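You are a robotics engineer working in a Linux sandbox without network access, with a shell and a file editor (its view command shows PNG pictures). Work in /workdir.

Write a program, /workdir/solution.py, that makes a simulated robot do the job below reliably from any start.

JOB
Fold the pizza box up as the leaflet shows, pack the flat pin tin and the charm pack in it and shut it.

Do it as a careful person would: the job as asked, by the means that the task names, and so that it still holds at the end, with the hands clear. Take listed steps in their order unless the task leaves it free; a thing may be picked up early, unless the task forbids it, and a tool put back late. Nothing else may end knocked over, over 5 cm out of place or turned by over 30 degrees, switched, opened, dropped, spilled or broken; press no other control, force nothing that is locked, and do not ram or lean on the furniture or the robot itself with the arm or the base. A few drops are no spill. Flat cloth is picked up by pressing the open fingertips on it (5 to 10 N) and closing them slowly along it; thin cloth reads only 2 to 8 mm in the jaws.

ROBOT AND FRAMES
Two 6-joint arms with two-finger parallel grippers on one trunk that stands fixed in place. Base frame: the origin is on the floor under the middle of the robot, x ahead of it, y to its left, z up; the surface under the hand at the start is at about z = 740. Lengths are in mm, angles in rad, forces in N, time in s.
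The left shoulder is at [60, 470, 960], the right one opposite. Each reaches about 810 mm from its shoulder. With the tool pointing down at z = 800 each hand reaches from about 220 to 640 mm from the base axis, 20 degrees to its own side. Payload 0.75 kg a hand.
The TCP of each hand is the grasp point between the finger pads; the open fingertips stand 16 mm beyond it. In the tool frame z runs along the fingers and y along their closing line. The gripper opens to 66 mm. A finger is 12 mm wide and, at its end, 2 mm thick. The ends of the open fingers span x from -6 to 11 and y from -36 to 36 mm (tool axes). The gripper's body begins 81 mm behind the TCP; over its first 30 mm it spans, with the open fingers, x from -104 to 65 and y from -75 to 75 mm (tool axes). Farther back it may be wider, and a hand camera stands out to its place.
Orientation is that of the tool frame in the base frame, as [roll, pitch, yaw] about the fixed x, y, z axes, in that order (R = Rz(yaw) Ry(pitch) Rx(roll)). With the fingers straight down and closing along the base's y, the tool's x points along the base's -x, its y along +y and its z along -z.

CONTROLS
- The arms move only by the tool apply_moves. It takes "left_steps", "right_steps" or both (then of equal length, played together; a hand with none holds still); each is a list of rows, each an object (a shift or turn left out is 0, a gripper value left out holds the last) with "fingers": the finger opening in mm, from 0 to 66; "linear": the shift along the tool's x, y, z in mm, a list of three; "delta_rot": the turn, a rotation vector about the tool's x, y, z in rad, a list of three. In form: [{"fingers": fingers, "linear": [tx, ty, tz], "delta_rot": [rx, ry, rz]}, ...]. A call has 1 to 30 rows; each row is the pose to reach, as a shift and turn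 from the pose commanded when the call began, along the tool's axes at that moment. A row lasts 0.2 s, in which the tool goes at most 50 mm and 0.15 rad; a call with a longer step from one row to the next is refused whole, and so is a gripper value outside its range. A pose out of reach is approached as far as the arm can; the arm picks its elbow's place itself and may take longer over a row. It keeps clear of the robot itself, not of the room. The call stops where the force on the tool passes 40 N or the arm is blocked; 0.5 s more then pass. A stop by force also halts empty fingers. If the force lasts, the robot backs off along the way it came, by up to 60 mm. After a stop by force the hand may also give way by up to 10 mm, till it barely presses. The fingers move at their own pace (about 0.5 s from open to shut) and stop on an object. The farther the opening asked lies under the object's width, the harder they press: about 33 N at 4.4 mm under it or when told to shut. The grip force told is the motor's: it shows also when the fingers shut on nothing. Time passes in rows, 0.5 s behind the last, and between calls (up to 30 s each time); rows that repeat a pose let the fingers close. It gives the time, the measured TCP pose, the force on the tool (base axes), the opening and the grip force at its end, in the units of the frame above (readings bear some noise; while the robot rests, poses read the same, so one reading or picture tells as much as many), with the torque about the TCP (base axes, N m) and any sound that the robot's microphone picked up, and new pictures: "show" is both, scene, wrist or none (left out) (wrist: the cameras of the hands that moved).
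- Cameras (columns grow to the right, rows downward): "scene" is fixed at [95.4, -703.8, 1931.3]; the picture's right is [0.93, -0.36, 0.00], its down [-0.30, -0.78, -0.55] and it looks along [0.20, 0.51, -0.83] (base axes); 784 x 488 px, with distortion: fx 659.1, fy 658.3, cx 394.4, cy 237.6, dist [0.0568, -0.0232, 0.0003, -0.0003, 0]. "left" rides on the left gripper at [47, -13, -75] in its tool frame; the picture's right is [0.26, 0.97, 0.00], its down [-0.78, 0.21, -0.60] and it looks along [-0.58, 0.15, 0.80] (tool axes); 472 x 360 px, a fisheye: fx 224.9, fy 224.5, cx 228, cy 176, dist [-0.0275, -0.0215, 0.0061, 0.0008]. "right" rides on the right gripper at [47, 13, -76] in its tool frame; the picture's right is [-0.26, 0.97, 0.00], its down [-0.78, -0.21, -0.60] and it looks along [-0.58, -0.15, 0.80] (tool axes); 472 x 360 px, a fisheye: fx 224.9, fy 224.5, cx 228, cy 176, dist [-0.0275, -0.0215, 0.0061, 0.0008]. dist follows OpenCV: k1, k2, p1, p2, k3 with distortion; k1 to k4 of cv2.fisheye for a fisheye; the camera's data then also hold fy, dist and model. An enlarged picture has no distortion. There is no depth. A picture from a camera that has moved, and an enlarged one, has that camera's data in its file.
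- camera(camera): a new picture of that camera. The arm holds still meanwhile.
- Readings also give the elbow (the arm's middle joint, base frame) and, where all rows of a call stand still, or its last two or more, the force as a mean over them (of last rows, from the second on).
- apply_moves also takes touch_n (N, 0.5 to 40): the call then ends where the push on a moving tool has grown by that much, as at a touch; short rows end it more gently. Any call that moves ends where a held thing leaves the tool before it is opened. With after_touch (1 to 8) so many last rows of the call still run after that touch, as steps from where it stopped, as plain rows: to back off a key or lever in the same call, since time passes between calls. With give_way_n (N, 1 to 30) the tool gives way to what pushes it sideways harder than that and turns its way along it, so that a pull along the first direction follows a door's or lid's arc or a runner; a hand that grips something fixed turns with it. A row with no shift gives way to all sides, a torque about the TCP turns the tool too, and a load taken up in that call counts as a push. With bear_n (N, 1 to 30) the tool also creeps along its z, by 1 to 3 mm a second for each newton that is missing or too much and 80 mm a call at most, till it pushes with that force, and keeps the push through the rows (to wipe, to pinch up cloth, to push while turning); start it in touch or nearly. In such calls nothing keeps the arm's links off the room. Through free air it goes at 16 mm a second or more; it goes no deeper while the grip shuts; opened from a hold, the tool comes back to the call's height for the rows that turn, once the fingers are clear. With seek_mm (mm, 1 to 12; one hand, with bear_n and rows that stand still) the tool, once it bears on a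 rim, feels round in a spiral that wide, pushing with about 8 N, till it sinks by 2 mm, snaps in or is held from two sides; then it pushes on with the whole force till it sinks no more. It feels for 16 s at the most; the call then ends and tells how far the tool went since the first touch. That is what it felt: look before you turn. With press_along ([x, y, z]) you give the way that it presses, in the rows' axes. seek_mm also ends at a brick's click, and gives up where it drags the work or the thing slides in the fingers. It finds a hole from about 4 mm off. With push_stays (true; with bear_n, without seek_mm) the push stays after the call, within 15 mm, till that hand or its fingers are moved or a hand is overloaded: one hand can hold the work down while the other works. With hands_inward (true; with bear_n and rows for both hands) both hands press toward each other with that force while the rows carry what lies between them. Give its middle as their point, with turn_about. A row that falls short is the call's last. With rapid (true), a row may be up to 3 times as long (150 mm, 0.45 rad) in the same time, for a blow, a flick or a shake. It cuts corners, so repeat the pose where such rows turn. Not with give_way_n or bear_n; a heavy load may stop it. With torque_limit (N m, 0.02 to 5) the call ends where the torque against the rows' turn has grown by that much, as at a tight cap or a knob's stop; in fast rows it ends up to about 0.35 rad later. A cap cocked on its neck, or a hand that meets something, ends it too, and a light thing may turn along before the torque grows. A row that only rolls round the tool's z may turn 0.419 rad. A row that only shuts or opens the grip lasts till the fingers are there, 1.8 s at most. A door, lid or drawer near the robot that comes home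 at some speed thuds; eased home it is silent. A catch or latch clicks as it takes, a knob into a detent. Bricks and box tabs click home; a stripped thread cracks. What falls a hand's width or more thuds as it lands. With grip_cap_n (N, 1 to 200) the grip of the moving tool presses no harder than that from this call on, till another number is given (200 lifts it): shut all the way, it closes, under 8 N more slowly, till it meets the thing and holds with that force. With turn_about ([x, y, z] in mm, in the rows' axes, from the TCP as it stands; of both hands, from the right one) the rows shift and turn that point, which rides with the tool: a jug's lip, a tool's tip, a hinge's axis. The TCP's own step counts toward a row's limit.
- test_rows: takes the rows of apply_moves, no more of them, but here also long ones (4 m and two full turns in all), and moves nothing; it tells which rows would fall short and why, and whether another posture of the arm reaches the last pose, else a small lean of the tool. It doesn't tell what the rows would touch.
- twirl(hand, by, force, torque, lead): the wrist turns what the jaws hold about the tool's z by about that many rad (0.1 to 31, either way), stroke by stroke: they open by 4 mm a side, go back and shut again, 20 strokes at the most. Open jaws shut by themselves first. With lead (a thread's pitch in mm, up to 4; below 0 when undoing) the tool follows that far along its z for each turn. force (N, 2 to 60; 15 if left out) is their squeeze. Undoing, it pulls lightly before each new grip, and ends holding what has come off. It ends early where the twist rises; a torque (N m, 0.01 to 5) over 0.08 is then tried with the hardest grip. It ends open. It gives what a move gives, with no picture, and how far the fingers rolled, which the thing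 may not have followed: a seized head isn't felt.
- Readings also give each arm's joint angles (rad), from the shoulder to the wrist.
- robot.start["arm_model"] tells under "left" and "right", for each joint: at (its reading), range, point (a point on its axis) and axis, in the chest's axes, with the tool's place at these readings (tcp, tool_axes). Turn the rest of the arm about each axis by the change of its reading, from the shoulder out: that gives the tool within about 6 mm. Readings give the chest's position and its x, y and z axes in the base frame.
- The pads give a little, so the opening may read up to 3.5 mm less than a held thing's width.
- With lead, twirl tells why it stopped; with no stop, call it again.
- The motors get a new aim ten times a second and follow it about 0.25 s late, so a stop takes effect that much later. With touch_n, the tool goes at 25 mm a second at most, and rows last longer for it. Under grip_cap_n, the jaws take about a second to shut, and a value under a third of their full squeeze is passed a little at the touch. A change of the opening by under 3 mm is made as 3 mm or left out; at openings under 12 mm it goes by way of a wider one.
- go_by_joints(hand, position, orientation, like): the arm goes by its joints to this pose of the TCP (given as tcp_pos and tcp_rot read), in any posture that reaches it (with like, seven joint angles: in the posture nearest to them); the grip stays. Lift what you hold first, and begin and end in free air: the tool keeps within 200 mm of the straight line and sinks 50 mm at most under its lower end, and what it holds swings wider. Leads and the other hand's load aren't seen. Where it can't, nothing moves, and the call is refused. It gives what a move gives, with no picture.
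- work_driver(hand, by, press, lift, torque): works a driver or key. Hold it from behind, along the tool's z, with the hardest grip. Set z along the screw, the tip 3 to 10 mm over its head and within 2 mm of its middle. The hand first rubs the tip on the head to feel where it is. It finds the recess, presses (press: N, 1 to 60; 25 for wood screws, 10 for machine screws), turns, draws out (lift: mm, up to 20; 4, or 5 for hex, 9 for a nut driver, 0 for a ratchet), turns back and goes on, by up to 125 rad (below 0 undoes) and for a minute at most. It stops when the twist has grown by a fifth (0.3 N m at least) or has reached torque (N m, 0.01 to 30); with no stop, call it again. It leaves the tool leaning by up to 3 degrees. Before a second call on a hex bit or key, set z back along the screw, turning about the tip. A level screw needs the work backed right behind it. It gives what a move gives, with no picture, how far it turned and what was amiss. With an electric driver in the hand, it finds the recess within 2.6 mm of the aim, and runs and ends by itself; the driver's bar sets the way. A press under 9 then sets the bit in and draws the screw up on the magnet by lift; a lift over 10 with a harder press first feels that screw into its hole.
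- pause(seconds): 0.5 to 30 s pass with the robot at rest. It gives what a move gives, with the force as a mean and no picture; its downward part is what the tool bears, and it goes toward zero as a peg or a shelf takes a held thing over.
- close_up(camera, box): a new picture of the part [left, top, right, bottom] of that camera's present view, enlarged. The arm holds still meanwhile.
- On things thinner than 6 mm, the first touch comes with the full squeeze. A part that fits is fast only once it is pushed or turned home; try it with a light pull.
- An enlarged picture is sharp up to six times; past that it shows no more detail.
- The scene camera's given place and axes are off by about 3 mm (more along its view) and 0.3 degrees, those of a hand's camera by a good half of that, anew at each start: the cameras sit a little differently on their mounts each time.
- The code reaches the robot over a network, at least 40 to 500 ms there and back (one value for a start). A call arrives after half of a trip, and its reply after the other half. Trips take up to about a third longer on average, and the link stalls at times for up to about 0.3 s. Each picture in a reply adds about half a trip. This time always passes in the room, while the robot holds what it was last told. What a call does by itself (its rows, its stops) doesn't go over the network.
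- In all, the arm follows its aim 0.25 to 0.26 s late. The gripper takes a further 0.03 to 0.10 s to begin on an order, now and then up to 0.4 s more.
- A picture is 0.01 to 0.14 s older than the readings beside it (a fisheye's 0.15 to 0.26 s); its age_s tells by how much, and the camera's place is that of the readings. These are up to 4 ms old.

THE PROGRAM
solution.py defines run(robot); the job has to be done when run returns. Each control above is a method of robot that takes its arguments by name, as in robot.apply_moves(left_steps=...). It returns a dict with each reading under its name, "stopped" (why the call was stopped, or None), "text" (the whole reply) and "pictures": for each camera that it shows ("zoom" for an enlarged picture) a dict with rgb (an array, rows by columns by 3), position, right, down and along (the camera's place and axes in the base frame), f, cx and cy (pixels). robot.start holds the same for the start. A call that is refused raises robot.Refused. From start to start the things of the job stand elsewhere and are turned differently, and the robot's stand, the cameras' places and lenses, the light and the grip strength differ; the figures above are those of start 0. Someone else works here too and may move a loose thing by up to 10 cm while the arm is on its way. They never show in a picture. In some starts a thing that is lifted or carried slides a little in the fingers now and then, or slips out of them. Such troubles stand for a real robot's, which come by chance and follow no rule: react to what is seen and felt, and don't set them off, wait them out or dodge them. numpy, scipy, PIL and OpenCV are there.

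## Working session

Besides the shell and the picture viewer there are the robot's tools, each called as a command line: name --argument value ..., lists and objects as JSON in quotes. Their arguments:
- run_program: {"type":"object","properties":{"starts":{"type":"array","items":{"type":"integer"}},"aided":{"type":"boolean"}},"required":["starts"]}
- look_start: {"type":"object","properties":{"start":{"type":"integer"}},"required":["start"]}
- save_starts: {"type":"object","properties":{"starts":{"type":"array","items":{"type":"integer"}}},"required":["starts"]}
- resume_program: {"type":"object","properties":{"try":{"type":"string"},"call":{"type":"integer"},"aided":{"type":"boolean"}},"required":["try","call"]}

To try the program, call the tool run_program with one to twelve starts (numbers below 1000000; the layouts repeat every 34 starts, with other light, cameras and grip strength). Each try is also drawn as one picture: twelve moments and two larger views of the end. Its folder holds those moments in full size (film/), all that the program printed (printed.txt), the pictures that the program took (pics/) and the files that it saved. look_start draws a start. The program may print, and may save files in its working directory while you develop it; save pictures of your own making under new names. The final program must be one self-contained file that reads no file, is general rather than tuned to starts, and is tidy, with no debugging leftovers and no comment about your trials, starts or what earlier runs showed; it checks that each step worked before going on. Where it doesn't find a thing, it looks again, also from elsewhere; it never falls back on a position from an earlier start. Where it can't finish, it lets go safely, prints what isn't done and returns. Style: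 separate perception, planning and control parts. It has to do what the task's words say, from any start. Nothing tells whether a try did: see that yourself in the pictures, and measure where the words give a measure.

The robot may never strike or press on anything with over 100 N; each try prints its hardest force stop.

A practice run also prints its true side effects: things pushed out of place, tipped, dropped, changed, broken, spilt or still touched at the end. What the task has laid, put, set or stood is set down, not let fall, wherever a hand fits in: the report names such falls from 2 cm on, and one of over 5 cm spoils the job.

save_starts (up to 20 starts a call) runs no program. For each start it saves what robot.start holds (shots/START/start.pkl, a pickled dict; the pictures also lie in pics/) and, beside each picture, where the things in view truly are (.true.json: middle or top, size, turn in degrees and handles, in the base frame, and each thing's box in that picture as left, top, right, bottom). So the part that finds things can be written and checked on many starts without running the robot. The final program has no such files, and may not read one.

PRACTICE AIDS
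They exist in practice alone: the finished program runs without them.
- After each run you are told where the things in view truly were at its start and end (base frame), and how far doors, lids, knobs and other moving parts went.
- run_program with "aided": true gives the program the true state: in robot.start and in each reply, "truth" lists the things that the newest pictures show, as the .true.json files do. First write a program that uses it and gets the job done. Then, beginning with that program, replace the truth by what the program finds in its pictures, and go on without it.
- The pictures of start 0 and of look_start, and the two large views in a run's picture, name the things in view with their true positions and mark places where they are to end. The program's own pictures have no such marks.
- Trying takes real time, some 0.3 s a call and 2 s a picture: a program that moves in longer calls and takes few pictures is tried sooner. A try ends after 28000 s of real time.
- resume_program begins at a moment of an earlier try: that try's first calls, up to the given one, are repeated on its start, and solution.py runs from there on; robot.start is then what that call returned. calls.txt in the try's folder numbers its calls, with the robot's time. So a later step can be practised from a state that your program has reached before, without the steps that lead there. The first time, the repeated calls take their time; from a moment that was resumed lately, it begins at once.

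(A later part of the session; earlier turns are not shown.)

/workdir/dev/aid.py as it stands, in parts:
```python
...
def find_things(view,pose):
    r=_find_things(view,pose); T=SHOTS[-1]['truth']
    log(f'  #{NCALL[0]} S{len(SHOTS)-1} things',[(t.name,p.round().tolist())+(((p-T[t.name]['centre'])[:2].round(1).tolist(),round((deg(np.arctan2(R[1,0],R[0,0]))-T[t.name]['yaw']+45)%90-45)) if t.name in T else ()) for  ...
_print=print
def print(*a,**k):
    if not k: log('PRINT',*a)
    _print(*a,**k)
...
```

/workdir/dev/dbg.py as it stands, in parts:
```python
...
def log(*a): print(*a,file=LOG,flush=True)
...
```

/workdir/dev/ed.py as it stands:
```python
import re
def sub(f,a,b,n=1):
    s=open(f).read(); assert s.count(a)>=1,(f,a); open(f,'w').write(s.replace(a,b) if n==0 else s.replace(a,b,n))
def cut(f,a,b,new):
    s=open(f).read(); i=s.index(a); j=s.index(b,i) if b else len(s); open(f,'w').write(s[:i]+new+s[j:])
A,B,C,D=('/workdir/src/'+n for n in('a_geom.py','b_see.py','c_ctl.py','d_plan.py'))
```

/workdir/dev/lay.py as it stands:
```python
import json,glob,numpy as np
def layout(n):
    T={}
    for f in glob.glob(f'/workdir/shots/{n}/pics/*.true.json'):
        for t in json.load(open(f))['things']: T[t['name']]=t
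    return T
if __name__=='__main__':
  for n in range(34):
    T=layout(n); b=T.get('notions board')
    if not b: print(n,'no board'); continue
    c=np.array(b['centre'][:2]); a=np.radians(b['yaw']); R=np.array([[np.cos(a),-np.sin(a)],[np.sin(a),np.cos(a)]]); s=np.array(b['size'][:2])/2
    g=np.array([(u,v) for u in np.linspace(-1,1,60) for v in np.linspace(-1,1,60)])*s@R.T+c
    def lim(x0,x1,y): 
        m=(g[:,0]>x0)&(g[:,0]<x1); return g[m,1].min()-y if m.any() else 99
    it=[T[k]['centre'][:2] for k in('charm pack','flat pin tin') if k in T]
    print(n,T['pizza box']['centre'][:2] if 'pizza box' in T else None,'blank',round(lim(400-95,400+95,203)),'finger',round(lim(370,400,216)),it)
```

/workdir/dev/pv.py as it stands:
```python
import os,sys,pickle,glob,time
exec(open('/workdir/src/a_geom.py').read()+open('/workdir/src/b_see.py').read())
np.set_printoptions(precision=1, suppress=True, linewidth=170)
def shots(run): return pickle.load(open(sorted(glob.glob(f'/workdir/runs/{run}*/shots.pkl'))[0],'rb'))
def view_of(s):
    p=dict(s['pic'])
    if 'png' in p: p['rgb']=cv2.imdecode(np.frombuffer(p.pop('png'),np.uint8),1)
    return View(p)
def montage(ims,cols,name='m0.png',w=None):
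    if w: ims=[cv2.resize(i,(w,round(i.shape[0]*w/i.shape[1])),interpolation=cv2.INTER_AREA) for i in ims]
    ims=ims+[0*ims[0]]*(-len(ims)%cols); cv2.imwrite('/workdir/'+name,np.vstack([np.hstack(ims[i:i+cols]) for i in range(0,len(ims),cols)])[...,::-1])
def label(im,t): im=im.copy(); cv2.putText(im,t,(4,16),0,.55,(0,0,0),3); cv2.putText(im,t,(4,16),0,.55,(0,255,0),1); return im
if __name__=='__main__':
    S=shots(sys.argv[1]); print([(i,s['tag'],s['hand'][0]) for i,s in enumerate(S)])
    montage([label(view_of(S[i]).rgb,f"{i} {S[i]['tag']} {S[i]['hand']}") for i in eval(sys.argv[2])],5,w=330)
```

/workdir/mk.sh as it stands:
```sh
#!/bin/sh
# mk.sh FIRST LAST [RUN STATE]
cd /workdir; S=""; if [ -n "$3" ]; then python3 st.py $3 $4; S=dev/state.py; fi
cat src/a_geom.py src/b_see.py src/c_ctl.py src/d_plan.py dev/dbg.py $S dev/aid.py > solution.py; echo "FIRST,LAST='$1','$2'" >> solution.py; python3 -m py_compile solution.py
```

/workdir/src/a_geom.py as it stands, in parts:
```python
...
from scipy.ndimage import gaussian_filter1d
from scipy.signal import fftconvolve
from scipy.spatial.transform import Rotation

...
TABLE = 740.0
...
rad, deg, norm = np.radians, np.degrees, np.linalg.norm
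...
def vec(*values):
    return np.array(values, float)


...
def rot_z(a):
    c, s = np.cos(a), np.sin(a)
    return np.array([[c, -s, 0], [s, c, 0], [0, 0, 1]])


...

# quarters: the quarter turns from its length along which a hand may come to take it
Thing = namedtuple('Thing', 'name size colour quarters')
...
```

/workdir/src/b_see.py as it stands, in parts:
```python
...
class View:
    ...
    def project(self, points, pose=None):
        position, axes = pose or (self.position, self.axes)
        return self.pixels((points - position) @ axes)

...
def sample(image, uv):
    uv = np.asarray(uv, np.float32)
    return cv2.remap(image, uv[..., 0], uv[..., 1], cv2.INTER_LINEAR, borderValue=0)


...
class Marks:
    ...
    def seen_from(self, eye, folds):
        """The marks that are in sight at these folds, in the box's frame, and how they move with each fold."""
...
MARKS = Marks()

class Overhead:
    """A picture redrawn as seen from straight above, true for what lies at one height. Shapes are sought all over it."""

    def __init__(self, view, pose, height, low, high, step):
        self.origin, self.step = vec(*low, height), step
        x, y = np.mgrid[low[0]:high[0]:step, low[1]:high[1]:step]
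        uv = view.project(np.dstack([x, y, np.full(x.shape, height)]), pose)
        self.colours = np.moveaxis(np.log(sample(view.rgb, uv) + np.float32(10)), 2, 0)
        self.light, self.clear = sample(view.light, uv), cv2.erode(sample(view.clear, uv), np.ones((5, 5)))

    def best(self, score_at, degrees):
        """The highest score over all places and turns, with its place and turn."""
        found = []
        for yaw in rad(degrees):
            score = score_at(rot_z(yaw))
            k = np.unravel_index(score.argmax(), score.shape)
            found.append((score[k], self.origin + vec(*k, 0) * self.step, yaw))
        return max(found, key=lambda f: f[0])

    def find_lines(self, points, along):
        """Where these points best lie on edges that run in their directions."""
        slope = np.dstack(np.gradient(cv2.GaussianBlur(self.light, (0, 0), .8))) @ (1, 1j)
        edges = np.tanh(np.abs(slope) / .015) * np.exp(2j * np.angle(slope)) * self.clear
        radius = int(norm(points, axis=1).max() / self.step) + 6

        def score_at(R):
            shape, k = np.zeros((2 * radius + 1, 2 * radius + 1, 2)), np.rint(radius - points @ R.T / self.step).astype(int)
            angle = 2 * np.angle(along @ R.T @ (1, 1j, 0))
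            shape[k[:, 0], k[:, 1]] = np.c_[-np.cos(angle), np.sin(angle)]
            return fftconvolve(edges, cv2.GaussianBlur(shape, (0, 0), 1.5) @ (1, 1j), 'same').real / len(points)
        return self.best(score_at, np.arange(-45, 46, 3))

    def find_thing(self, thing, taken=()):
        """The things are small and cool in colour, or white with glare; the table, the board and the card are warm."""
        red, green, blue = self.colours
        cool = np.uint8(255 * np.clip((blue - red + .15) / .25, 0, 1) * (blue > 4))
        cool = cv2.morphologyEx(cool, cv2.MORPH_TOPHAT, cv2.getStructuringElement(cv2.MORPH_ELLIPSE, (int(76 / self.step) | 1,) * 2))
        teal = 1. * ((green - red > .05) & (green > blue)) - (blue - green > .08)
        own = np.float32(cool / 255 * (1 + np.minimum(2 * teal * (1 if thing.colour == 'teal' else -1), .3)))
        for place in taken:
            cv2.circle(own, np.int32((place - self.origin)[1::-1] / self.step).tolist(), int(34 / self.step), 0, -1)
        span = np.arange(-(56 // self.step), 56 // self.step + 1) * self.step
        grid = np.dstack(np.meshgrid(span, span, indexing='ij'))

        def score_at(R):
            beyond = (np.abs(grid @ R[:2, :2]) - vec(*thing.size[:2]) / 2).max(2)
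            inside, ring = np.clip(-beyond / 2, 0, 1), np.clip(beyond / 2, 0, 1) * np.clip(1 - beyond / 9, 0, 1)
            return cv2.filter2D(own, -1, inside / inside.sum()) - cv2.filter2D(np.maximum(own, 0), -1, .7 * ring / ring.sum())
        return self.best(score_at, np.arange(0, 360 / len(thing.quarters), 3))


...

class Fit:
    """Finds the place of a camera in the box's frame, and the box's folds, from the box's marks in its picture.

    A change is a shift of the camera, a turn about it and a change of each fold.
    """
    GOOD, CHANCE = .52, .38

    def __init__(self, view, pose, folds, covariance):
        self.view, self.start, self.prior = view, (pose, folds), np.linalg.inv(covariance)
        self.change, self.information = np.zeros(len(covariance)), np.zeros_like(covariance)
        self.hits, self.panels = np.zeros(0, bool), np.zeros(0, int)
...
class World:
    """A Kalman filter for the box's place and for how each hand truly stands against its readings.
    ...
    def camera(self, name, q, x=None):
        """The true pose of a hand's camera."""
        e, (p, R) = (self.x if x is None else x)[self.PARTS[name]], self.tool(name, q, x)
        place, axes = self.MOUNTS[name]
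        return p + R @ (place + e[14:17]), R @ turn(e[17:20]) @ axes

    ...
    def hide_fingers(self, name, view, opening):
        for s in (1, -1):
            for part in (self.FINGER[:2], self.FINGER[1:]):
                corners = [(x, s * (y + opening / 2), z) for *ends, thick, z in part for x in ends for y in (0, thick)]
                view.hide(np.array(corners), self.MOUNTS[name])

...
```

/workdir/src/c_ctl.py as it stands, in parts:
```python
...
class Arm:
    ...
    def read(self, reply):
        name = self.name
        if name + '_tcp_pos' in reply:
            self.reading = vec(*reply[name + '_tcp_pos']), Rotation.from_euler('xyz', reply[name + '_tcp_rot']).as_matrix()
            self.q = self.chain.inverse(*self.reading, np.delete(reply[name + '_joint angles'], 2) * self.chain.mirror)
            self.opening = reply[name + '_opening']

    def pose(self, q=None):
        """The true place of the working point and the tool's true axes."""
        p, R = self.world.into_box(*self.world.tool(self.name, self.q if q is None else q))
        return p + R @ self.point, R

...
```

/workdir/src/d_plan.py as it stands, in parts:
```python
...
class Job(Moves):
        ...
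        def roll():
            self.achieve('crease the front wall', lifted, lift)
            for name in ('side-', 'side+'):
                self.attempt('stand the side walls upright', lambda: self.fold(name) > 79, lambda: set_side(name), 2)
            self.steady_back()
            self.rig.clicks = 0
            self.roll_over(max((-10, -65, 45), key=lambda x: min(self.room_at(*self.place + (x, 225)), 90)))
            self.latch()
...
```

View /workdir/m0.png

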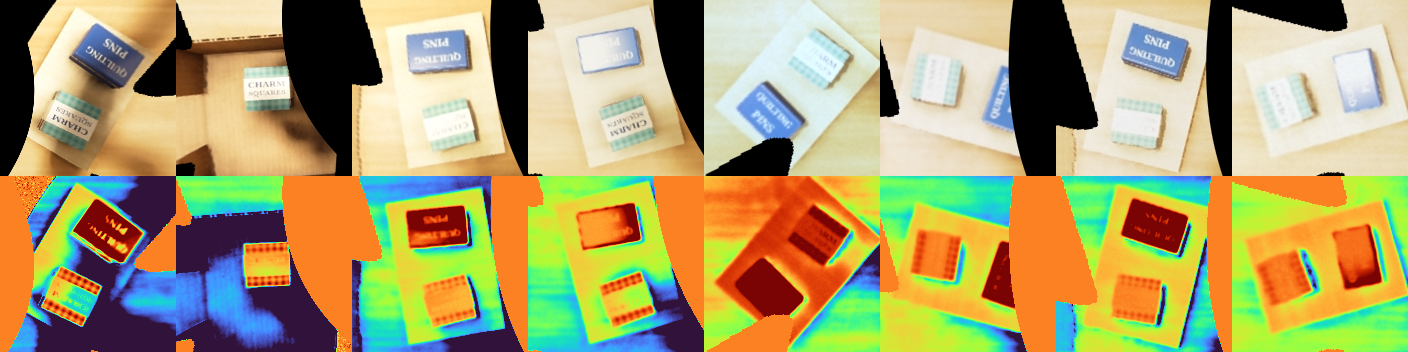

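```bash
cd /workdir && python3 - <<'EOF'
exec(open('/workdir/dev/ed.py').read())
sub(A,'from scipy.signal import fftconvolve\n','')
cut(A,'# quarters:',None,'''# colour: its strongest channel; stripes: where it has that colour, across its width;
# quarters: the quarter turns from its length along which a hand may come to take it
Thing = namedtuple('Thing', 'name length width colour stripes quarters')
THINGS = (Thing('flat pin tin', 75, 48, 2, ((-24, 24),), (0, 2)),
          Thing('charm pack', 57, 57, 1, ((-28.5, -15), (15, 28.5)), (0, 1, 2, 3)))
''')
cut(B,'class Overhead:','\n\nclass Fit','''class Overhead:
    """A picture redrawn as seen from straight above, true for what lies at one height."""

    def __init__(self, view, pose, height, low, high, step):
        self.origin, self.step = vec(*low, height), step
        x, y = np.mgrid[low[0]:high[0]:step, low[1]:high[1]:step]
        uv = view.project(np.dstack([x, y, np.full(x.shape, height)]), pose)
        self.rgb, self.light, self.clear = (sample(image, uv) for image in (view.rgb, view.light, view.clear))

    def seek(self, image, mask, points, normals, degrees, signed):
        """The score, place and turn at which the points best lie on edges of an image, which rises (if signed) along the normals."""
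        power, slope = 1 if signed else 2, np.dstack(np.gradient(cv2.GaussianBlur(image, (0, 0), .8))) @ (1, 1j)
        edges = np.tanh(np.abs(slope) / .015) * np.exp(1j * power * np.angle(slope)) * cv2.erode(np.float32(mask), np.ones((5, 5)))
        edges, radius, found = np.float32([edges.real, edges.imag]), int(norm(points, axis=1).max() / self.step) + 5, []
        for yaw in rad(degrees):
            i, j = np.rint(radius + (points @ rot_z(yaw).T)[:, :2] / self.step).astype(int).T
            shape, angle = np.zeros((2, 2 * radius + 1, 2 * radius + 1)), power * (np.arctan2(normals[:, 1], normals[:, 0]) + yaw)
            shape[:, i, j] = np.cos(angle), np.sin(angle)
            score = sum(cv2.filter2D(e, -1, cv2.GaussianBlur(s, (0, 0), .75 * power), borderType=cv2.BORDER_CONSTANT)
                        for e, s in zip(edges, shape))
            k = np.unravel_index(score.argmax(), score.shape)
            found.append((score[k] / len(points), self.origin + vec(*k, 0) * self.step, yaw))
        return max(found, key=lambda f: f[0])


def find_box(view, pose, folds, near):
    """The x, y and turn of the box, wherever it lies on the table; None if it is not seen."""
    eye, top = pose[0] - near, Overhead(view, pose, TABLE, (150, -600), (750, 500), 2.)
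    marks = MARKS.seen_from(eye, folds)
    points, ahead = (eye + (p - eye) * eye[2] / (eye[2] - p[:, 2:]) for p in (marks.a, marks.a + marks.along))
    score, place, yaw = top.seek(top.light, top.clear, points, np.cross(Z, ahead - points), range(-45, 46, 3), False)
    return vec(place[0], place[1], yaw) if score > .2 else None


def find_things(view, pose):
    """The middle of the top and the axes of each thing that a picture shows, found by the borders of its coloured stripes."""
    top, found = Overhead(view, pose, TABLE + 22, (200, -200), (720, 540), 1.5), {}
    colours = np.log(top.rgb + np.float32(10))
    for thing in THINGS:
        tint = colours[..., thing.colour] - np.delete(colours, thing.colour, 2).max(2)
        corners = np.array([[(-1, a, 0), (1, a, 0), (1, b, 0), (-1, b, 0)] for a, b in thing.stripes]) * (thing.length / 2, 1, 1)
        points, normals = np.array([(point, np.cross(Z, q - p)) for c in corners for p, q in zip(c, np.roll(c, -1, 0))
                                    for point in np.linspace(p, q, int(norm(q - p) / 2.5))[1:-1]]).swapaxes(0, 1)
        score, place, yaw = top.seek(tint, top.rgb.max(2) > 30, points, normals, range(0, 180, 4), True)
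        find_things.debug = getattr(find_things, 'debug', [])[-1:] + [(score, place, yaw)]
        if score > .6:
            found[thing] = place, rot_z(yaw)
    return found
''')
sub('dev/aid.py',"things',[","things',[round(float(d[0]),2) for d in find_things.debug],[")
EOF
cat > dev/tt.py <<'EOF'
exec(open('/workdir/dev/pv.py').read().split("if __name__")[0])
for r in sys.argv[1:]:
    for i,s in enumerate(shots(r)):
        if s['tag']!='find' or (r[:3]=='082' and i in(7,64,67,69,70,72,73)): continue
        w=World(); w.x[:43]=s['x'][:43]; v=view_of(s); w.hide_fingers('left',v,s['opening']); T=s.get('truth') or s.get('things') or {}; t0=time.time()
        find_things(v,w.camera('left',s['q']))
        print(r,i,[(round(float(sc),2),(top-T[t.name]['centre'])[:2].round().tolist() if T.get(t.name) else None) for t,(sc,top,yaw) in zip(THINGS,find_things.debug)],round(time.time()-t0,1))
EOF
python3 dev/tt.py 080 082_start4 082_start8 082_start30 085_start1 085_start2 085_start6 085_start7
```

```text
080 33 [(0.5, [-82.0, -410.0]), (0.25, [-158.0, -402.0])] 2.3
080 34 [(0.51, [-76.0, -442.0]), (0.25, [-160.0, -396.0])] 2.1
080 35 [(0.95, [-0.0, 2.0]), (0.96, [-0.0, 2.0])] 2.2
080 36 [(0.64, [-48.0, -340.0]), (0.84, [0.0, 4.0])] 2.1
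080 37 [(0.64, [-144.0, -346.0]), (0.84, [0.0, 4.0])] 2.3
080 38 [(0.64, [-144.0, -346.0]), (0.82, [0.0, 2.0])] 2.1
080 39 [(0.99, [-0.0, 1.0]), (0.52, [126.0, 352.0])] 2.5
080 40 [(0.8, [-0.0, 3.0]), (0.71, [2.0, 4.0])] 2.5
082_start4 6 [(0.97, [0.0, 3.0]), (0.89, [-2.0, 3.0])] 2.5
082_start4 63 [(0.48, [26.0, -414.0]), (0.25, [-76.0, -344.0])] 2.5
082_start4 66 [(0.63, [14.0, -424.0]), (0.71, [0.0, 0.0])] 2.5
082_start4 75 [(0.68, [14.0, -412.0]), (0.85, [0.0, 0.0])] 2.5
082_start8 6 [(0.95, [-2.0, 0.0]), (0.77, [-2.0, 0.0])] 2.5
082_start30 6 [(0.92, [-1.0, 2.0]), (0.93, [-0.0, 2.0])] 2.5
085_start1 6 [(0.8, [-3.0, 2.0]), (0.61, [70.0, -44.0])] 2.5
085_start2 6 [(0.92, [0.0, 3.0]), (0.39, [26.0, 112.0])] 2.5
085_start2 7 [(0.92, [2.0, 6.0]), (0.38, [26.0, 116.0])] 2.5
085_start2 8 [(0.6, [92.0, -38.0]), (0.61, [-1.0, 4.0])] 2.5
085_start6 6 [(0.62, [324.0, 248.0]), (0.71, [-3.0, 4.0])] 2.5
085_start6 7 [(0.99, [-3.0, 0.0]), (0.75, [-2.0, 2.0])] 2.5
085_start7 6 [(0.9, [2.0, 2.0]), (0.61, [4.0, -0.0])] 2.5
```

```bash
cd /workdir && python3 - <<'EOF'
exec(open('/workdir/dev/ed.py').read())
sub(A,'its strongest channel','weights of red, green and blue that bring it out')
sub(A,'48, 2, (','48, (-.6, -.4, 1), (');sub(A,'57, 1, (','57, (-1.7, 1.7, 0), (')
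sub(B,"        tint = colours[..., thing.colour] - np.delete(colours, thing.colour, 2).max(2)\n","")
sub(B,"top.seek(tint, top.rgb.max(2) > 30,","top.seek(colours @ thing.colour, cool,")
sub(B,"""    colours = np.log(top.rgb + np.float32(10))
""","""    colours, shown = np.log(top.rgb + np.float32(10)), top.rgb.max(2) > 40
    # Only edges near cool colours count: the table, the board and the card are warm.
    cool = np.clip(cv2.blur(colours[..., 2] - colours[..., 0], (3, 3)) / .15 + 1, 0, 1) * cv2.erode(np.uint8(shown), np.ones((5, 5)))
    cool = cv2.dilate(cool, np.ones((11, 11))) * shown
""")
EOF
python3 dev/tt.py 080 082_start4 082_start8 082_start30 085_start1 085_start2 085_start6 085_start7
```

```text
080 33 [(0.02, [-26.0, -209.0]), (0.02, [-98.0, -206.0])] 2.2
080 34 [(0.03, [-4.0, -216.0]), (0.03, [-86.0, -162.0])] 2.2
080 35 [(0.83, [-2.0, 2.0]), (0.96, [-0.0, 2.0])] 1.8
080 36 [(0.53, [-134.0, -329.0]), (0.8, [0.0, 2.0])] 2.0
080 37 [(0.52, [-134.0, -329.0]), (0.8, [0.0, 2.0])] 2.3
080 38 [(0.53, [-134.0, -329.0]), (0.8, [0.0, 2.0])] 2.4
080 39 [(0.98, [-0.0, 1.0]), (0.38, [134.0, 338.0])] 2.3
080 40 [(0.8, [-0.0, 3.0]), (0.72, [2.0, 4.0])] 2.2
082_start4 6 [(0.98, [0.0, 3.0]), (0.9, [-2.0, 4.0])] 2.2
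082_start4 63 [(0.0, [-186.0, -471.0]), (0.0, [-279.0, -486.0])] 2.4
082_start4 66 [(0.4, [-2.0, 0.0]), (0.7, [0.0, 0.0])] 2.5
082_start4 75 [(0.53, [-2.0, 0.0]), (0.86, [0.0, 0.0])] 2.5
082_start8 6 [(0.95, [-2.0, 0.0]), (0.95, [-2.0, 0.0])] 2.1
082_start30 6 [(0.92, [-1.0, 2.0]), (0.95, [-0.0, 2.0])] 2.1
085_start1 6 [(0.8, [-3.0, 2.0]), (0.92, [-1.0, 0.0])] 2.2
085_start2 6 [(0.92, [0.0, 3.0]), (0.54, [0.0, 2.0])] 2.4
085_start2 7 [(0.92, [2.0, 6.0]), (0.53, [2.0, 3.0])] 2.3
085_start2 8 [(0.5, [2.0, 4.0]), (0.92, [-1.0, 4.0])] 2.3
085_start6 6 [(0.42, [84.0, -30.0]), (0.88, [-2.0, 5.0])] 2.2
085_start6 7 [(0.99, [-3.0, 0.0]), (0.9, [-2.0, 2.0])] 2.2
085_start7 6 [(0.9, [2.0, 2.0]), (0.9, [4.0, -0.0])] 2.1
```

```bash
cd /workdir && python3 - <<'EOF'
exec(open('/workdir/dev/ed.py').read())
sub(B,"""        if score > .6:
            found[thing] = place, rot_z(yaw)
    return found
""","""        found[thing] = score, place, rot_z(yaw)
    return {thing: (place, axes) for thing, (score, place, axes) in found.items()
            if score > .64 and all(score >= s for s, p, _ in found.values() if norm(p - place) < 40)}
""")
EOF
./mk.sh calibrate finish; python3 dev/dry.py
```

```text
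Traceback (most recent call last):
  File "/workdir/dev/dry.py", line 29, in <module>
    for name in STAGES[1:-1]: getattr(job,name)()
                              ~~~~~~~~~~~~~~~~~^^
  File "<string>", line 1501, in pack_things
  File "<string>", line 1332, in achieve
  File "<string>", line 1325, in attempt
  File "<string>", line 1501, in <lambda>
  File "/workdir/dev/dry.py", line 21, in pack
    GRIP[0]=thing.size[1]; super().pack(thing,x); GRIP[0]=2.2; self.things[thing]=self.world.box()
            ^^^^^^^^^^
AttributeError: 'Thing' object has no attribute 'size'
```

```bash
cd /workdir && sed -i 's/thing.size\[1\]/thing.width/' dev/dry.py src/d_plan.py && ./mk.sh calibrate finish; python3 dev/dry.py
```

```text
{'rows': 2242.0, ('sweep', 'right'): 0.73, ('sweep', 'left'): 0.75}
```

run_program --starts '[1,2,6,7]' --aided true

```text
start 1: the program ran to its end; ended at 1136 s after 565 calls; force stops 4, the hardest at 47 N; side effects: swap box is still touched; picture: runs/086_start1/film.png
truly, at the start (base frame, mm): pizza box middle [440.0, -90.0, 741.0], turned -180.0 degrees; flat pin tin middle [515.0, 228.0, 756.0], turned 45.0 degrees; pizza box inside top [440.0, -92.0, 743.0], turned -180.0 degrees; charm pack middle [444.0, 290.0, 756.0], turned 54.0 degrees; pizza box right side middle [324.0, -90.0, 741.0], turned to 0.0 degrees (shut 90.0, open 0.0); pizza box right front ear middle [324.0, 32.0, 741.0], turned to -0.0 degrees (shut 90.0, open 0.0); pizza box right back ear middle [324.0, -211.0, 741.0], turned to 0.0 degrees (shut 90.0, open 0.0); pizza box front wall middle [440.0, 31.0, 741.0], turned to -0.0 degrees (shut 90.0, open 0.0); pizza box back wall middle [440.0, -212.0, 741.0], turned to -0.0 degrees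 (shut 90.0, open 0.0); pizza box wall top middle [440.0, 59.0, 741.0], turned to -0.0 degrees (shut 90.0, open 0.0); pizza box inner wall middle [440.0, 86.0, 741.0], turned to 0.0 degrees (shut 90.0, open 0.0); pizza box left side middle [556.0, -90.0, 741.0], turned to 0.0 degrees (shut 90.0, open 0.0); pizza box left front ear middle [556.0, 32.0, 741.0], turned to -0.0 degrees (shut 90.0, open 0.0); pizza box left back ear middle [556.0, -211.0, 741.0], turned to 0.0 degrees (shut 90.0, open 0.0); notions board middle [480.0, 259.0, 744.0], turned 49.0 degrees; pizza box right lid wing middle [334.0, -331.0, 741.0], turned to 0.0 degrees (shut 90.0, open 0.0)
truly, at the end (base frame, mm): pizza box middle [411.0, -51.0, 741.0], turned 174.0 degrees; flat pin tin middle [515.0, 228.0, 756.0], turned 45.0 degrees; pizza box inside top [411.0, -52.0, 743.0], turned 174.0 degrees; charm pack middle [444.0, 290.0, 756.0], turned 54.0 degrees; pizza box left side middle [504.0, -60.0, 766.0], turned to 84.6 degrees (shut 90.0, open 0.0); pizza box right side middle [306.0, -40.0, 762.0], turned to 55.7 degrees (shut 90.0, open 0.0); pizza box left front ear middle [486.0, 40.0, 769.0], turned to 81.2 degrees (shut 90.0, open 0.0); pizza box front wall middle [423.0, 69.0, 749.0], turned to 18.7 degrees (shut 90.0, open 0.0); pizza box right lid wing middle [281.0, -279.0, 747.0], turned to 0.5 degrees (shut 90.0, open 0.0); pizza box left back ear middle [467.0, -153.0, 768.0], turned to 83.9 degrees (shut 90.0, open 0.0); pizza box lid middle [387.0, -286.0, 746.0], turned to 2.9 degrees (shut 90.0, open 0.0); pizza box back wall middle [399.0, -171.0, 741.0], turned to 0.0 degrees (shut 90.0, open 0.0); pizza box wall top middle [426.0, 94.0, 760.0], turned to 29.8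 degrees (shut 90.0, open 0.0); pizza box lid flap middle [376.0, -388.0, 768.0], turned to 53.0 degrees (shut 90.0, open 0.0); pizza box right back ear middle [316.0, -145.0, 776.0], turned to 67.0 degrees (shut 90.0, open 0.0); pizza box inner wall middle [428.0, 112.0, 780.0], turned to -0.5 degrees (shut 90.0, open 0.0)
truly, parts that move: pizza box right side turns from 90 (shut) to 0 (open) degrees: 0 at the start, 0 to 148.4 on the way, 55.7 at the end; pizza box right front ear turns from 90 (shut) to 0 (open) degrees: -0 at the start, -29.9 to 1.2 on the way, -6.1 at the end; pizza box right back ear turns from 90 (shut) to 0 (open) degrees: 0 at the start, -27.1 to 160 on the way, 67 at the end; pizza box front wall turns from 90 (shut) to 0 (open) degrees: -0 at the start, -0 to 95.1 on the way, 18.7 at the end; pizza box back wall turns from 90 (shut) to 0 (open) degrees: -0 at the start, -0 to 15.7 on the way, 0 at the end; pizza box wall top turns from 90 (shut) to 0 (open) degrees: -0 at the start, -0 to 68.6 on the way, 29.8 at the end; pizza box inner wall turns from 90 (shut) to 0 (open) degrees: 0 at the start, -4.3 to 9.2 on the way, -0.5 at the end; pizza box left side turns from 90 (shut) to 0 (open) degrees: 0 at the start, 0 to 146.6 on the way, 84.6 at the end
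Trying again to turn the ears in: stopped in row 6 (left hand): the force on the tool passed its limit at 45 N (the readings are from after the stop); the commanded pose is now the measured one
Trying again to turn the ears in: stopped in row 6 (left hand): the force on the tool passed its limit at 44 N (the readings are from after the stop); the commanded pose is now the measured one
Trying again to crease the front wall: the jaws missed the card
Trying again to crease the front wall: stopped in row 15 (left hand): the force on the tool passed its limit at 47 N (the readings are from after the stop); the commanded pose is now the measured one
Trying again to fold the front wall and latch it: stopped in row 13 (left hand): the force on the tool passed its limit at 40 N (the readings are from after the stop); the commanded pose is now the measured one
Trying again to fold the front wall and latch it: the box is not where it was
Looking round: the box is not where it was
Looking round: the box is not where it was
Trying again to fold the wings up: the box is not where it was
Trying again to fold the wings up: the box is not where it was
Trying again to fold the wings up: the box is not where it was
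~~~~~~~~~~~~^^^^^^^^^^^^^^^^^^^^^^^^^^^^^^^^^^^^^^^^^^^^^^^^^^^^^^^^^^^^^^^^^^^^^^^^^^^
  File "solution.py", line 1333, in achieve
    raise Unfinished(what)
<run_path>.Unfinished: fold the wings up

start 2: the program ran to its end; ended at 1230 s after 531 calls; force stops 0; side effects: none; picture: runs/086_start2/film.png
truly, at the start (base frame, mm): pizza box middle [390.0, -90.0, 741.0], turned -180.0 degrees; flat pin tin middle [387.0, 286.0, 756.0], turned 161.0 degrees; pizza box inside top [390.0, -92.0, 743.0], turned -180.0 degrees; charm pack middle [363.0, 196.0, 756.0], turned 170.0 degrees; pizza box right side middle [274.0, -90.0, 741.0], turned to 0.0 degrees (shut 90.0, open 0.0); pizza box back wall middle [390.0, -212.0, 741.0], turned to -0.0 degrees (shut 90.0, open 0.0); pizza box right back ear middle [274.0, -211.0, 741.0], turned to 0.0 degrees (shut 90.0, open 0.0); notions board middle [375.0, 241.0, 744.0], turned 165.0 degrees; pizza box front wall middle [390.0, 31.0, 741.0], turned to -0.0 degrees (shut 90.0, open 0.0); pizza box inner wall middle [390.0, 86.0, 741.0], turned to 0.0 degrees (shut 90.0, open 0.0); pizza box right front ear middle [274.0, 32.0, 741.0], turned to -0.0 degrees (shut 90.0, open 0.0); pizza box left side middle [506.0, -90.0, 741.0], turned to 0.0 degrees (shut 90.0, open 0.0); pizza box wall top middle [390.0, 59.0, 741.0], turned to -0.0 degrees (shut 90.0, open 0.0); pizza box left back ear middle [506.0, -211.0, 741.0], turned to 0.0 degrees (shut 90.0, open 0.0); pizza box left front ear middle [506.0, 32.0, 741.0], turned to -0.0 degrees (shut 90.0, open 0.0); pizza box lid middle [390.0, -328.0, 741.0], turned to 0.0 degrees (shut 90.0, open 0.0)
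truly, at the end (base frame, mm): pizza box middle [324.0, 96.0, 745.0], turned 175.0 degrees; flat pin tin middle [374.0, 331.0, 756.0], turned 170.0 degrees; pizza box inside top [324.0, 94.0, 747.0], turned 175.0 degrees; charm pack middle [366.0, 254.0, 756.0], turned -177.0 degrees; pizza box lid flap middle [303.0, -135.0, 932.0], turned to 61.4 degrees (shut 90.0, open 0.0); pizza box inner wall middle [339.0, 248.0, 800.0], turned to -0.7 degrees (shut 90.0, open 0.0); pizza box lid middle [306.0, -95.0, 837.0], turned to 34.4 degrees (shut 90.0, open 0.0); pizza box wall top middle [338.0, 237.0, 775.0], turned to 38.4 degrees (shut 90.0, open 0.0); notions board middle [369.0, 285.0, 744.0], turned 174.0 degrees; pizza box right lid wing middle [208.0, -75.0, 848.0], turned to 48.1 degrees (shut 90.0, open 0.0); pizza box left lid wing middle [405.0, -93.0, 848.0], turned to 54.3 degrees (shut 90.0, open 0.0); pizza box front wall middle [335.0, 214.0, 760.0], turned to 25.9 degrees (shut 90.0, open 0.0); pizza box right front ear middle [230.0, 227.0, 770.0], turned to -9.4 degrees (shut 90.0, open 0.0); pizza box left front ear middle [401.0, 183.0, 779.0], turned to 86.8 degrees (shut 90.0, open 0.0); pizza box back wall middle [313.0, -23.0, 751.0], turned to 24.7 degrees (shut 90.0, open 0.0); pizza box right back ear middle [239.0, 6.0, 775.0], turned to 83.8 degrees (shut 90.0, open 0.0)
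truly, parts that move: pizza box right side turns from 90 (shut) to 0 (open) degrees: 0 at the start, -0.3 to 147.7 on the way, 65.5 at the end; pizza box back wall turns from 90 (shut) to 0 (open) degrees: -0 at the start, -1.2 to 69.5 on the way, 24.7 at the end; pizza box right back ear turns from 90 (shut) to 0 (open) degrees: 0 at the start, -25.8 to 157.9 on the way, 83.8 at the end; pizza box front wall turns from 90 (shut) to 0 (open) degrees: -0 at the start, -0.1 to 92.8 on the way, 25.9 at the end; pizza box inner wall turns from 90 (shut) to 0 (open) degrees: 0 at the start, -1.3 to 11.1 on the way, -0.7 at the end; pizza box right front ear turns from 90 (shut) to 0 (open) degrees: -0 at the start, -25.5 to 1.4 on the way, -9.4 at the end; pizza box left side turns from 90 (shut) to 0 (open) degrees: 0 at the start, 0 to 144.2 on the way, 77.8 at the end; pizza box wall top turns from 90 (shut) to 0 (open) degrees: -0 at the start, -0.1 to 82.6 on the way, 38.4 at the end
Trying again to crease the front wall: the jaws missed the card
Trying again to fold the front wall and latch it: the strip did not roll over
Trying again to press the tabs home: the box is not where it was
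Trying again to pack the flat pin tin: the box is not where it was
Looking round: the box is not where it was
Trying again to pack the flat pin tin: the box is not where it was
Trying again to pack the flat pin tin: the box is not where it was
Trying again to pack the flat pin tin: the box is not where it was
^^^^^^^^^^^^^^^^^^^^^^^^^^^^^^^^^^^^^^^^^^^^^^^^^^^^^^^^^^^^^^^^^^^^^^^^^^^^^^^^^^^
  File "solution.py", line 1333, in achieve
    raise Unfinished(what)
<run_path>.Unfinished: pack the flat pin tin

start 6: the program ran to its end; ended at 677 s after 405 calls; force stops 2, the hardest at 53 N; side effects: none; picture: runs/086_start6/film.png
truly, at the start (base frame, mm): pizza box middle [390.0, -90.0, 741.0], turned -180.0 degrees; flat pin tin middle [320.0, 224.0, 756.0], turned -109.0 degrees; pizza box inside top [390.0, -92.0, 743.0], turned -180.0 degrees; charm pack middle [410.0, 200.0, 756.0], turned -100.0 degrees; pizza box right side middle [274.0, -90.0, 741.0], turned to 0.0 degrees (shut 90.0, open 0.0); pizza box back wall middle [390.0, -212.0, 741.0], turned to -0.0 degrees (shut 90.0, open 0.0); pizza box right back ear middle [274.0, -211.0, 741.0], turned to 0.0 degrees (shut 90.0, open 0.0); pizza box front wall middle [390.0, 31.0, 741.0], turned to -0.0 degrees (shut 90.0, open 0.0); notions board middle [365.0, 212.0, 744.0], turned -105.0 degrees; pizza box right front ear middle [274.0, 32.0, 741.0], turned to -0.0 degrees (shut 90.0, open 0.0); pizza box left side middle [506.0, -90.0, 741.0], turned to 0.0 degrees (shut 90.0, open 0.0); pizza box wall top middle [390.0, 59.0, 741.0], turned to -0.0 degrees (shut 90.0, open 0.0); pizza box inner wall middle [390.0, 86.0, 741.0], turned to 0.0 degrees (shut 90.0, open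 0.0); pizza box left back ear middle [506.0, -211.0, 741.0], turned to 0.0 degrees (shut 90.0, open 0.0); pizza box left front ear middle [506.0, 32.0, 741.0], turned to -0.0 degrees (shut 90.0, open 0.0); pizza box lid middle [390.0, -328.0, 741.0], turned to 0.0 degrees (shut 90.0, open 0.0)
truly, at the end (base frame, mm): pizza box middle [433.0, -104.0, 742.0], turned 173.0 degrees; flat pin tin middle [320.0, 224.0, 756.0], turned -109.0 degrees; pizza box inside top [432.0, -105.0, 743.0], turned 173.0 degrees; charm pack middle [410.0, 200.0, 756.0], turned -100.0 degrees; pizza box right lid wing middle [298.0, -330.0, 742.0], turned to 1.3 degrees (shut 90.0, open 0.0); pizza box lid middle [404.0, -339.0, 742.0], turned to -0.5 degrees (shut 90.0, open 0.0); pizza box inner wall middle [454.0, 72.0, 742.0], turned to -0.0 degrees (shut 90.0, open 0.0); pizza box lid flap middle [391.0, -450.0, 742.0], turned to -0.1 degrees (shut 90.0, open 0.0); notions board middle [365.0, 212.0, 744.0], turned -105.0 degrees; pizza box wall top middle [451.0, 44.0, 742.0], turned to 0.4 degrees (shut 90.0, open 0.0); pizza box right back ear middle [323.0, -195.0, 776.0], turned to 67.4 degrees (shut 90.0, open 0.0); pizza box front wall middle [447.0, 17.0, 742.0], turned to -0.0 degrees (shut 90.0, open 0.0); pizza box back wall middle [418.0, -224.0, 742.0], turned to 0.5 degrees (shut 90.0, open 0.0); pizza box left lid wing middle [509.0, -355.0, 742.0], turned to 1.2 degrees (shut 90.0, open 0.0); pizza box left front ear middle [514.0, -18.0, 773.0], turned to 87.0 degrees (shut 90.0, open 0.0); pizza box right front ear middle [336.0, 31.0, 754.0], turned to -2.5 degrees (shut 90.0, open 0.0)
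truly, parts that move: pizza box right side turns from 90 (shut) to 0 (open) degrees: 0 at the start, 0 to 147.1 on the way, 33 at the end; pizza box back wall turns from 90 (shut) to 0 (open) degrees: -0 at the start, -0.2 to 0.8 on the way, 0.5 at the end; pizza box right back ear turns from 90 (shut) to 0 (open) degrees: 0 at the start, -23.3 to 159.6 on the way, 67.4 at the end; pizza box front wall turns from 90 (shut) to 0 (open) degrees: -0 at the start, -0 to 1.1 on the way, -0 at the end; pizza box right front ear turns from 90 (shut) to 0 (open) degrees: -0 at the start, -23.1 to 1.3 on the way, -2.5 at the end; pizza box left side turns from 90 (shut) to 0 (open) degrees: 0 at the start, 0 to 143.9 on the way, 73.9 at the end; pizza box wall top turns from 90 (shut) to 0 (open) degrees: -0 at the start, -0 to 0.4 on the way, 0.4 at the end; pizza box inner wall turns from 90 (shut) to 0 (open) degrees: 0 at the start, 0 to 0 on the way, -0 at the end
Trying again to turn the ears in: stopped in row 6 (left hand): the force on the tool passed its limit at 53 N (the readings are from after the stop); the commanded pose is now the measured one
Trying again to turn the ears in: stopped in row 20 (left hand): the force on the tool passed its limit at 40 N (the readings are from after the stop); the commanded pose is now the measured one
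Looking round: the box is not where it was
Trying again to fold the front wall and latch it: the box is not where it was
Looking round: the box is not where it was
Trying again to crease the front wall: the jaws missed the card
Trying again to crease the front wall: the jaws missed the card
Trying again to crease the front wall: the jaws missed the card
Trying again to crease the front wall: the jaws missed the card
 front wall', lifted, lift)
    ~~~~~~~~~~~~^^^^^^^^^^^^^^^^^^^^^^^^^^^^^^^^^^^^^^^
  File "solution.py", line 1333, in achieve
    raise Unfinished(what)
<run_path>.Unfinished: crease the front wall

start 7: the program ran to its end; ended at 1174 s after 576 calls; force stops 4, the hardest at 56 N; side effects: swap goods was pushed out of place; picture: runs/086_start7/film.png
truly, at the start (base frame, mm): pizza box middle [440.0, -140.0, 741.0], turned 180.0 degrees; flat pin tin middle [423.0, 274.0, 756.0], turned -168.0 degrees; pizza box inside top [440.0, -142.0, 743.0], turned 180.0 degrees; charm pack middle [448.0, 183.0, 756.0], turned -159.0 degrees; pizza box right side middle [324.0, -140.0, 741.0], turned to 0.0 degrees (shut 90.0, open 0.0); pizza box right front ear middle [324.0, -18.0, 741.0], turned to -0.0 degrees (shut 90.0, open 0.0); pizza box right back ear middle [324.0, -261.0, 741.0], turned to 0.0 degrees (shut 90.0, open 0.0); pizza box front wall middle [440.0, -19.0, 741.0], turned to -0.0 degrees (shut 90.0, open 0.0); pizza box back wall middle [440.0, -262.0, 741.0], turned to -0.0 degrees (shut 90.0, open 0.0); pizza box wall top middle [440.0, 9.0, 741.0], turned to -0.0 degrees (shut 90.0, open 0.0); pizza box inner wall middle [440.0, 36.0, 741.0], turned to 0.0 degrees (shut 90.0, open 0.0); pizza box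 left side middle [556.0, -140.0, 741.0], turned to 0.0 degrees (shut 90.0, open 0.0); pizza box right lid wing middle [334.0, -381.0, 741.0], turned to 0.0 degrees (shut 90.0, open 0.0); pizza box left front ear middle [556.0, -18.0, 741.0], turned to -0.0 degrees (shut 90.0, open 0.0); pizza box left back ear middle [556.0, -261.0, 741.0], turned to 0.0 degrees (shut 90.0, open 0.0); pizza box lid middle [440.0, -378.0, 741.0], turned to 0.0 degrees (shut 90.0, open 0.0)
truly, at the end (base frame, mm): pizza box middle [446.0, 220.0, 756.0], turned 163.0 degrees; flat pin tin middle [433.0, 367.0, 756.0], turned -154.0 degrees; pizza box inside top [445.0, 218.0, 757.0], turned 163.0 degrees; charm pack middle [493.0, 325.0, 756.0], turned 164.0 degrees; pizza box right side middle [345.0, 247.0, 777.0], turned to 59.2 degrees (shut 90.0, open 0.0); pizza box left front ear middle [535.0, 287.0, 799.0], turned to 86.1 degrees (shut 90.0, open 0.0); pizza box left side middle [536.0, 189.0, 780.0], turned to 82.3 degrees (shut 90.0, open 0.0); pizza box inner wall middle [487.0, 358.0, 827.0], turned to -0.2 degrees (shut 90.0, open 0.0); pizza box front wall middle [479.0, 331.0, 784.0], turned to 23.5 degrees (shut 90.0, open 0.0); pizza box right back ear middle [339.0, 145.0, 776.0], turned to 80.0 degrees (shut 90.0, open 0.0); pizza box wall top middle [485.0, 352.0, 801.0], turned to 43.7 degrees (shut 90.0, open 0.0); notions board middle [443.0, 293.0, 744.0], turned -174.0 degrees; pizza box left back ear middle [482.0, 106.0, 769.0], turned to 85.0 degrees (shut 90.0, open 0.0); pizza box right front ear middle [377.0, 363.0, 794.0], turned to -7.0 degrees (shut 90.0, open 0.0); pizza box back wall middle [412.0, 105.0, 745.0], turned to 17.3 degrees (shut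 90.0, open 0.0); pizza box lid flap middle [356.0, -81.0, 841.0], turned to 60.6 degrees (shut 90.0, open 0.0)
truly, parts that move: pizza box right side turns from 90 (shut) to 0 (open) degrees: 0 at the start, -0.4 to 145.6 on the way, 59.2 at the end; pizza box right front ear turns from 90 (shut) to 0 (open) degrees: -0 at the start, -25.2 to 1.1 on the way, -7 at the end; pizza box right back ear turns from 90 (shut) to 0 (open) degrees: 0 at the start, -19 to 159.8 on the way, 80 at the end; pizza box front wall turns from 90 (shut) to 0 (open) degrees: -0 at the start, -0.1 to 84.4 on the way, 23.5 at the end; pizza box back wall turns from 90 (shut) to 0 (open) degrees: -0 at the start, -0 to 68.7 on the way, 17.3 at the end; pizza box wall top turns from 90 (shut) to 0 (open) degrees: -0 at the start, -0 to 97.3 on the way, 43.7 at the end; pizza box inner wall turns from 90 (shut) to 0 (open) degrees: 0 at the start, -3.2 to 10.3 on the way, -0.2 at the end; pizza box left side turns from 90 (shut) to 0 (open) degrees: 0 at the start, 0 to 147.2 on the way, 82.3 at the end
Trying again to turn the ears in: stopped in row 8 (right hand): the force on the tool passed its limit at 40 N (the readings are from after the stop); the commanded pose is now the measured one
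Trying again to turn the ears in: stopped in row 6 (left hand): the force on the tool passed its limit at 56 N (the readings are from after the stop); the commanded pose is now the measured one
Trying again to crease the front wall: the jaws missed the card
Trying again to crease the front wall: stopped in row 10 (left hand): the force on the tool passed its limit at 45 N (the readings are from after the stop); the commanded pose is now the measured one
Trying again to stand the side walls upright: no posture reaches the place
Trying again to stand the side walls upright: no posture reaches the place
Trying again to fold the front wall and latch it: stopped in row 18 (left hand): the force on the tool passed its limit at 53 N (the readings are from after the stop); the commanded pose is now the measured one
Trying again to press the tabs home: the box is not where it was
Trying again to pack the flat pin tin: the box is not where it was
Looking round: the box is not where it was
Looking round: the box is not where it was
Looking round: the box is not where it was
Looking round: the box is not where it was

  File "solution.py", line 1328, in attempt
    self.recover()
    ~~~~~~~~~~~~^^
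  File "solution.py", line 1357, in recover
    raise Unfinished('find the box')
<run_path>.Unfinished: find the box
```

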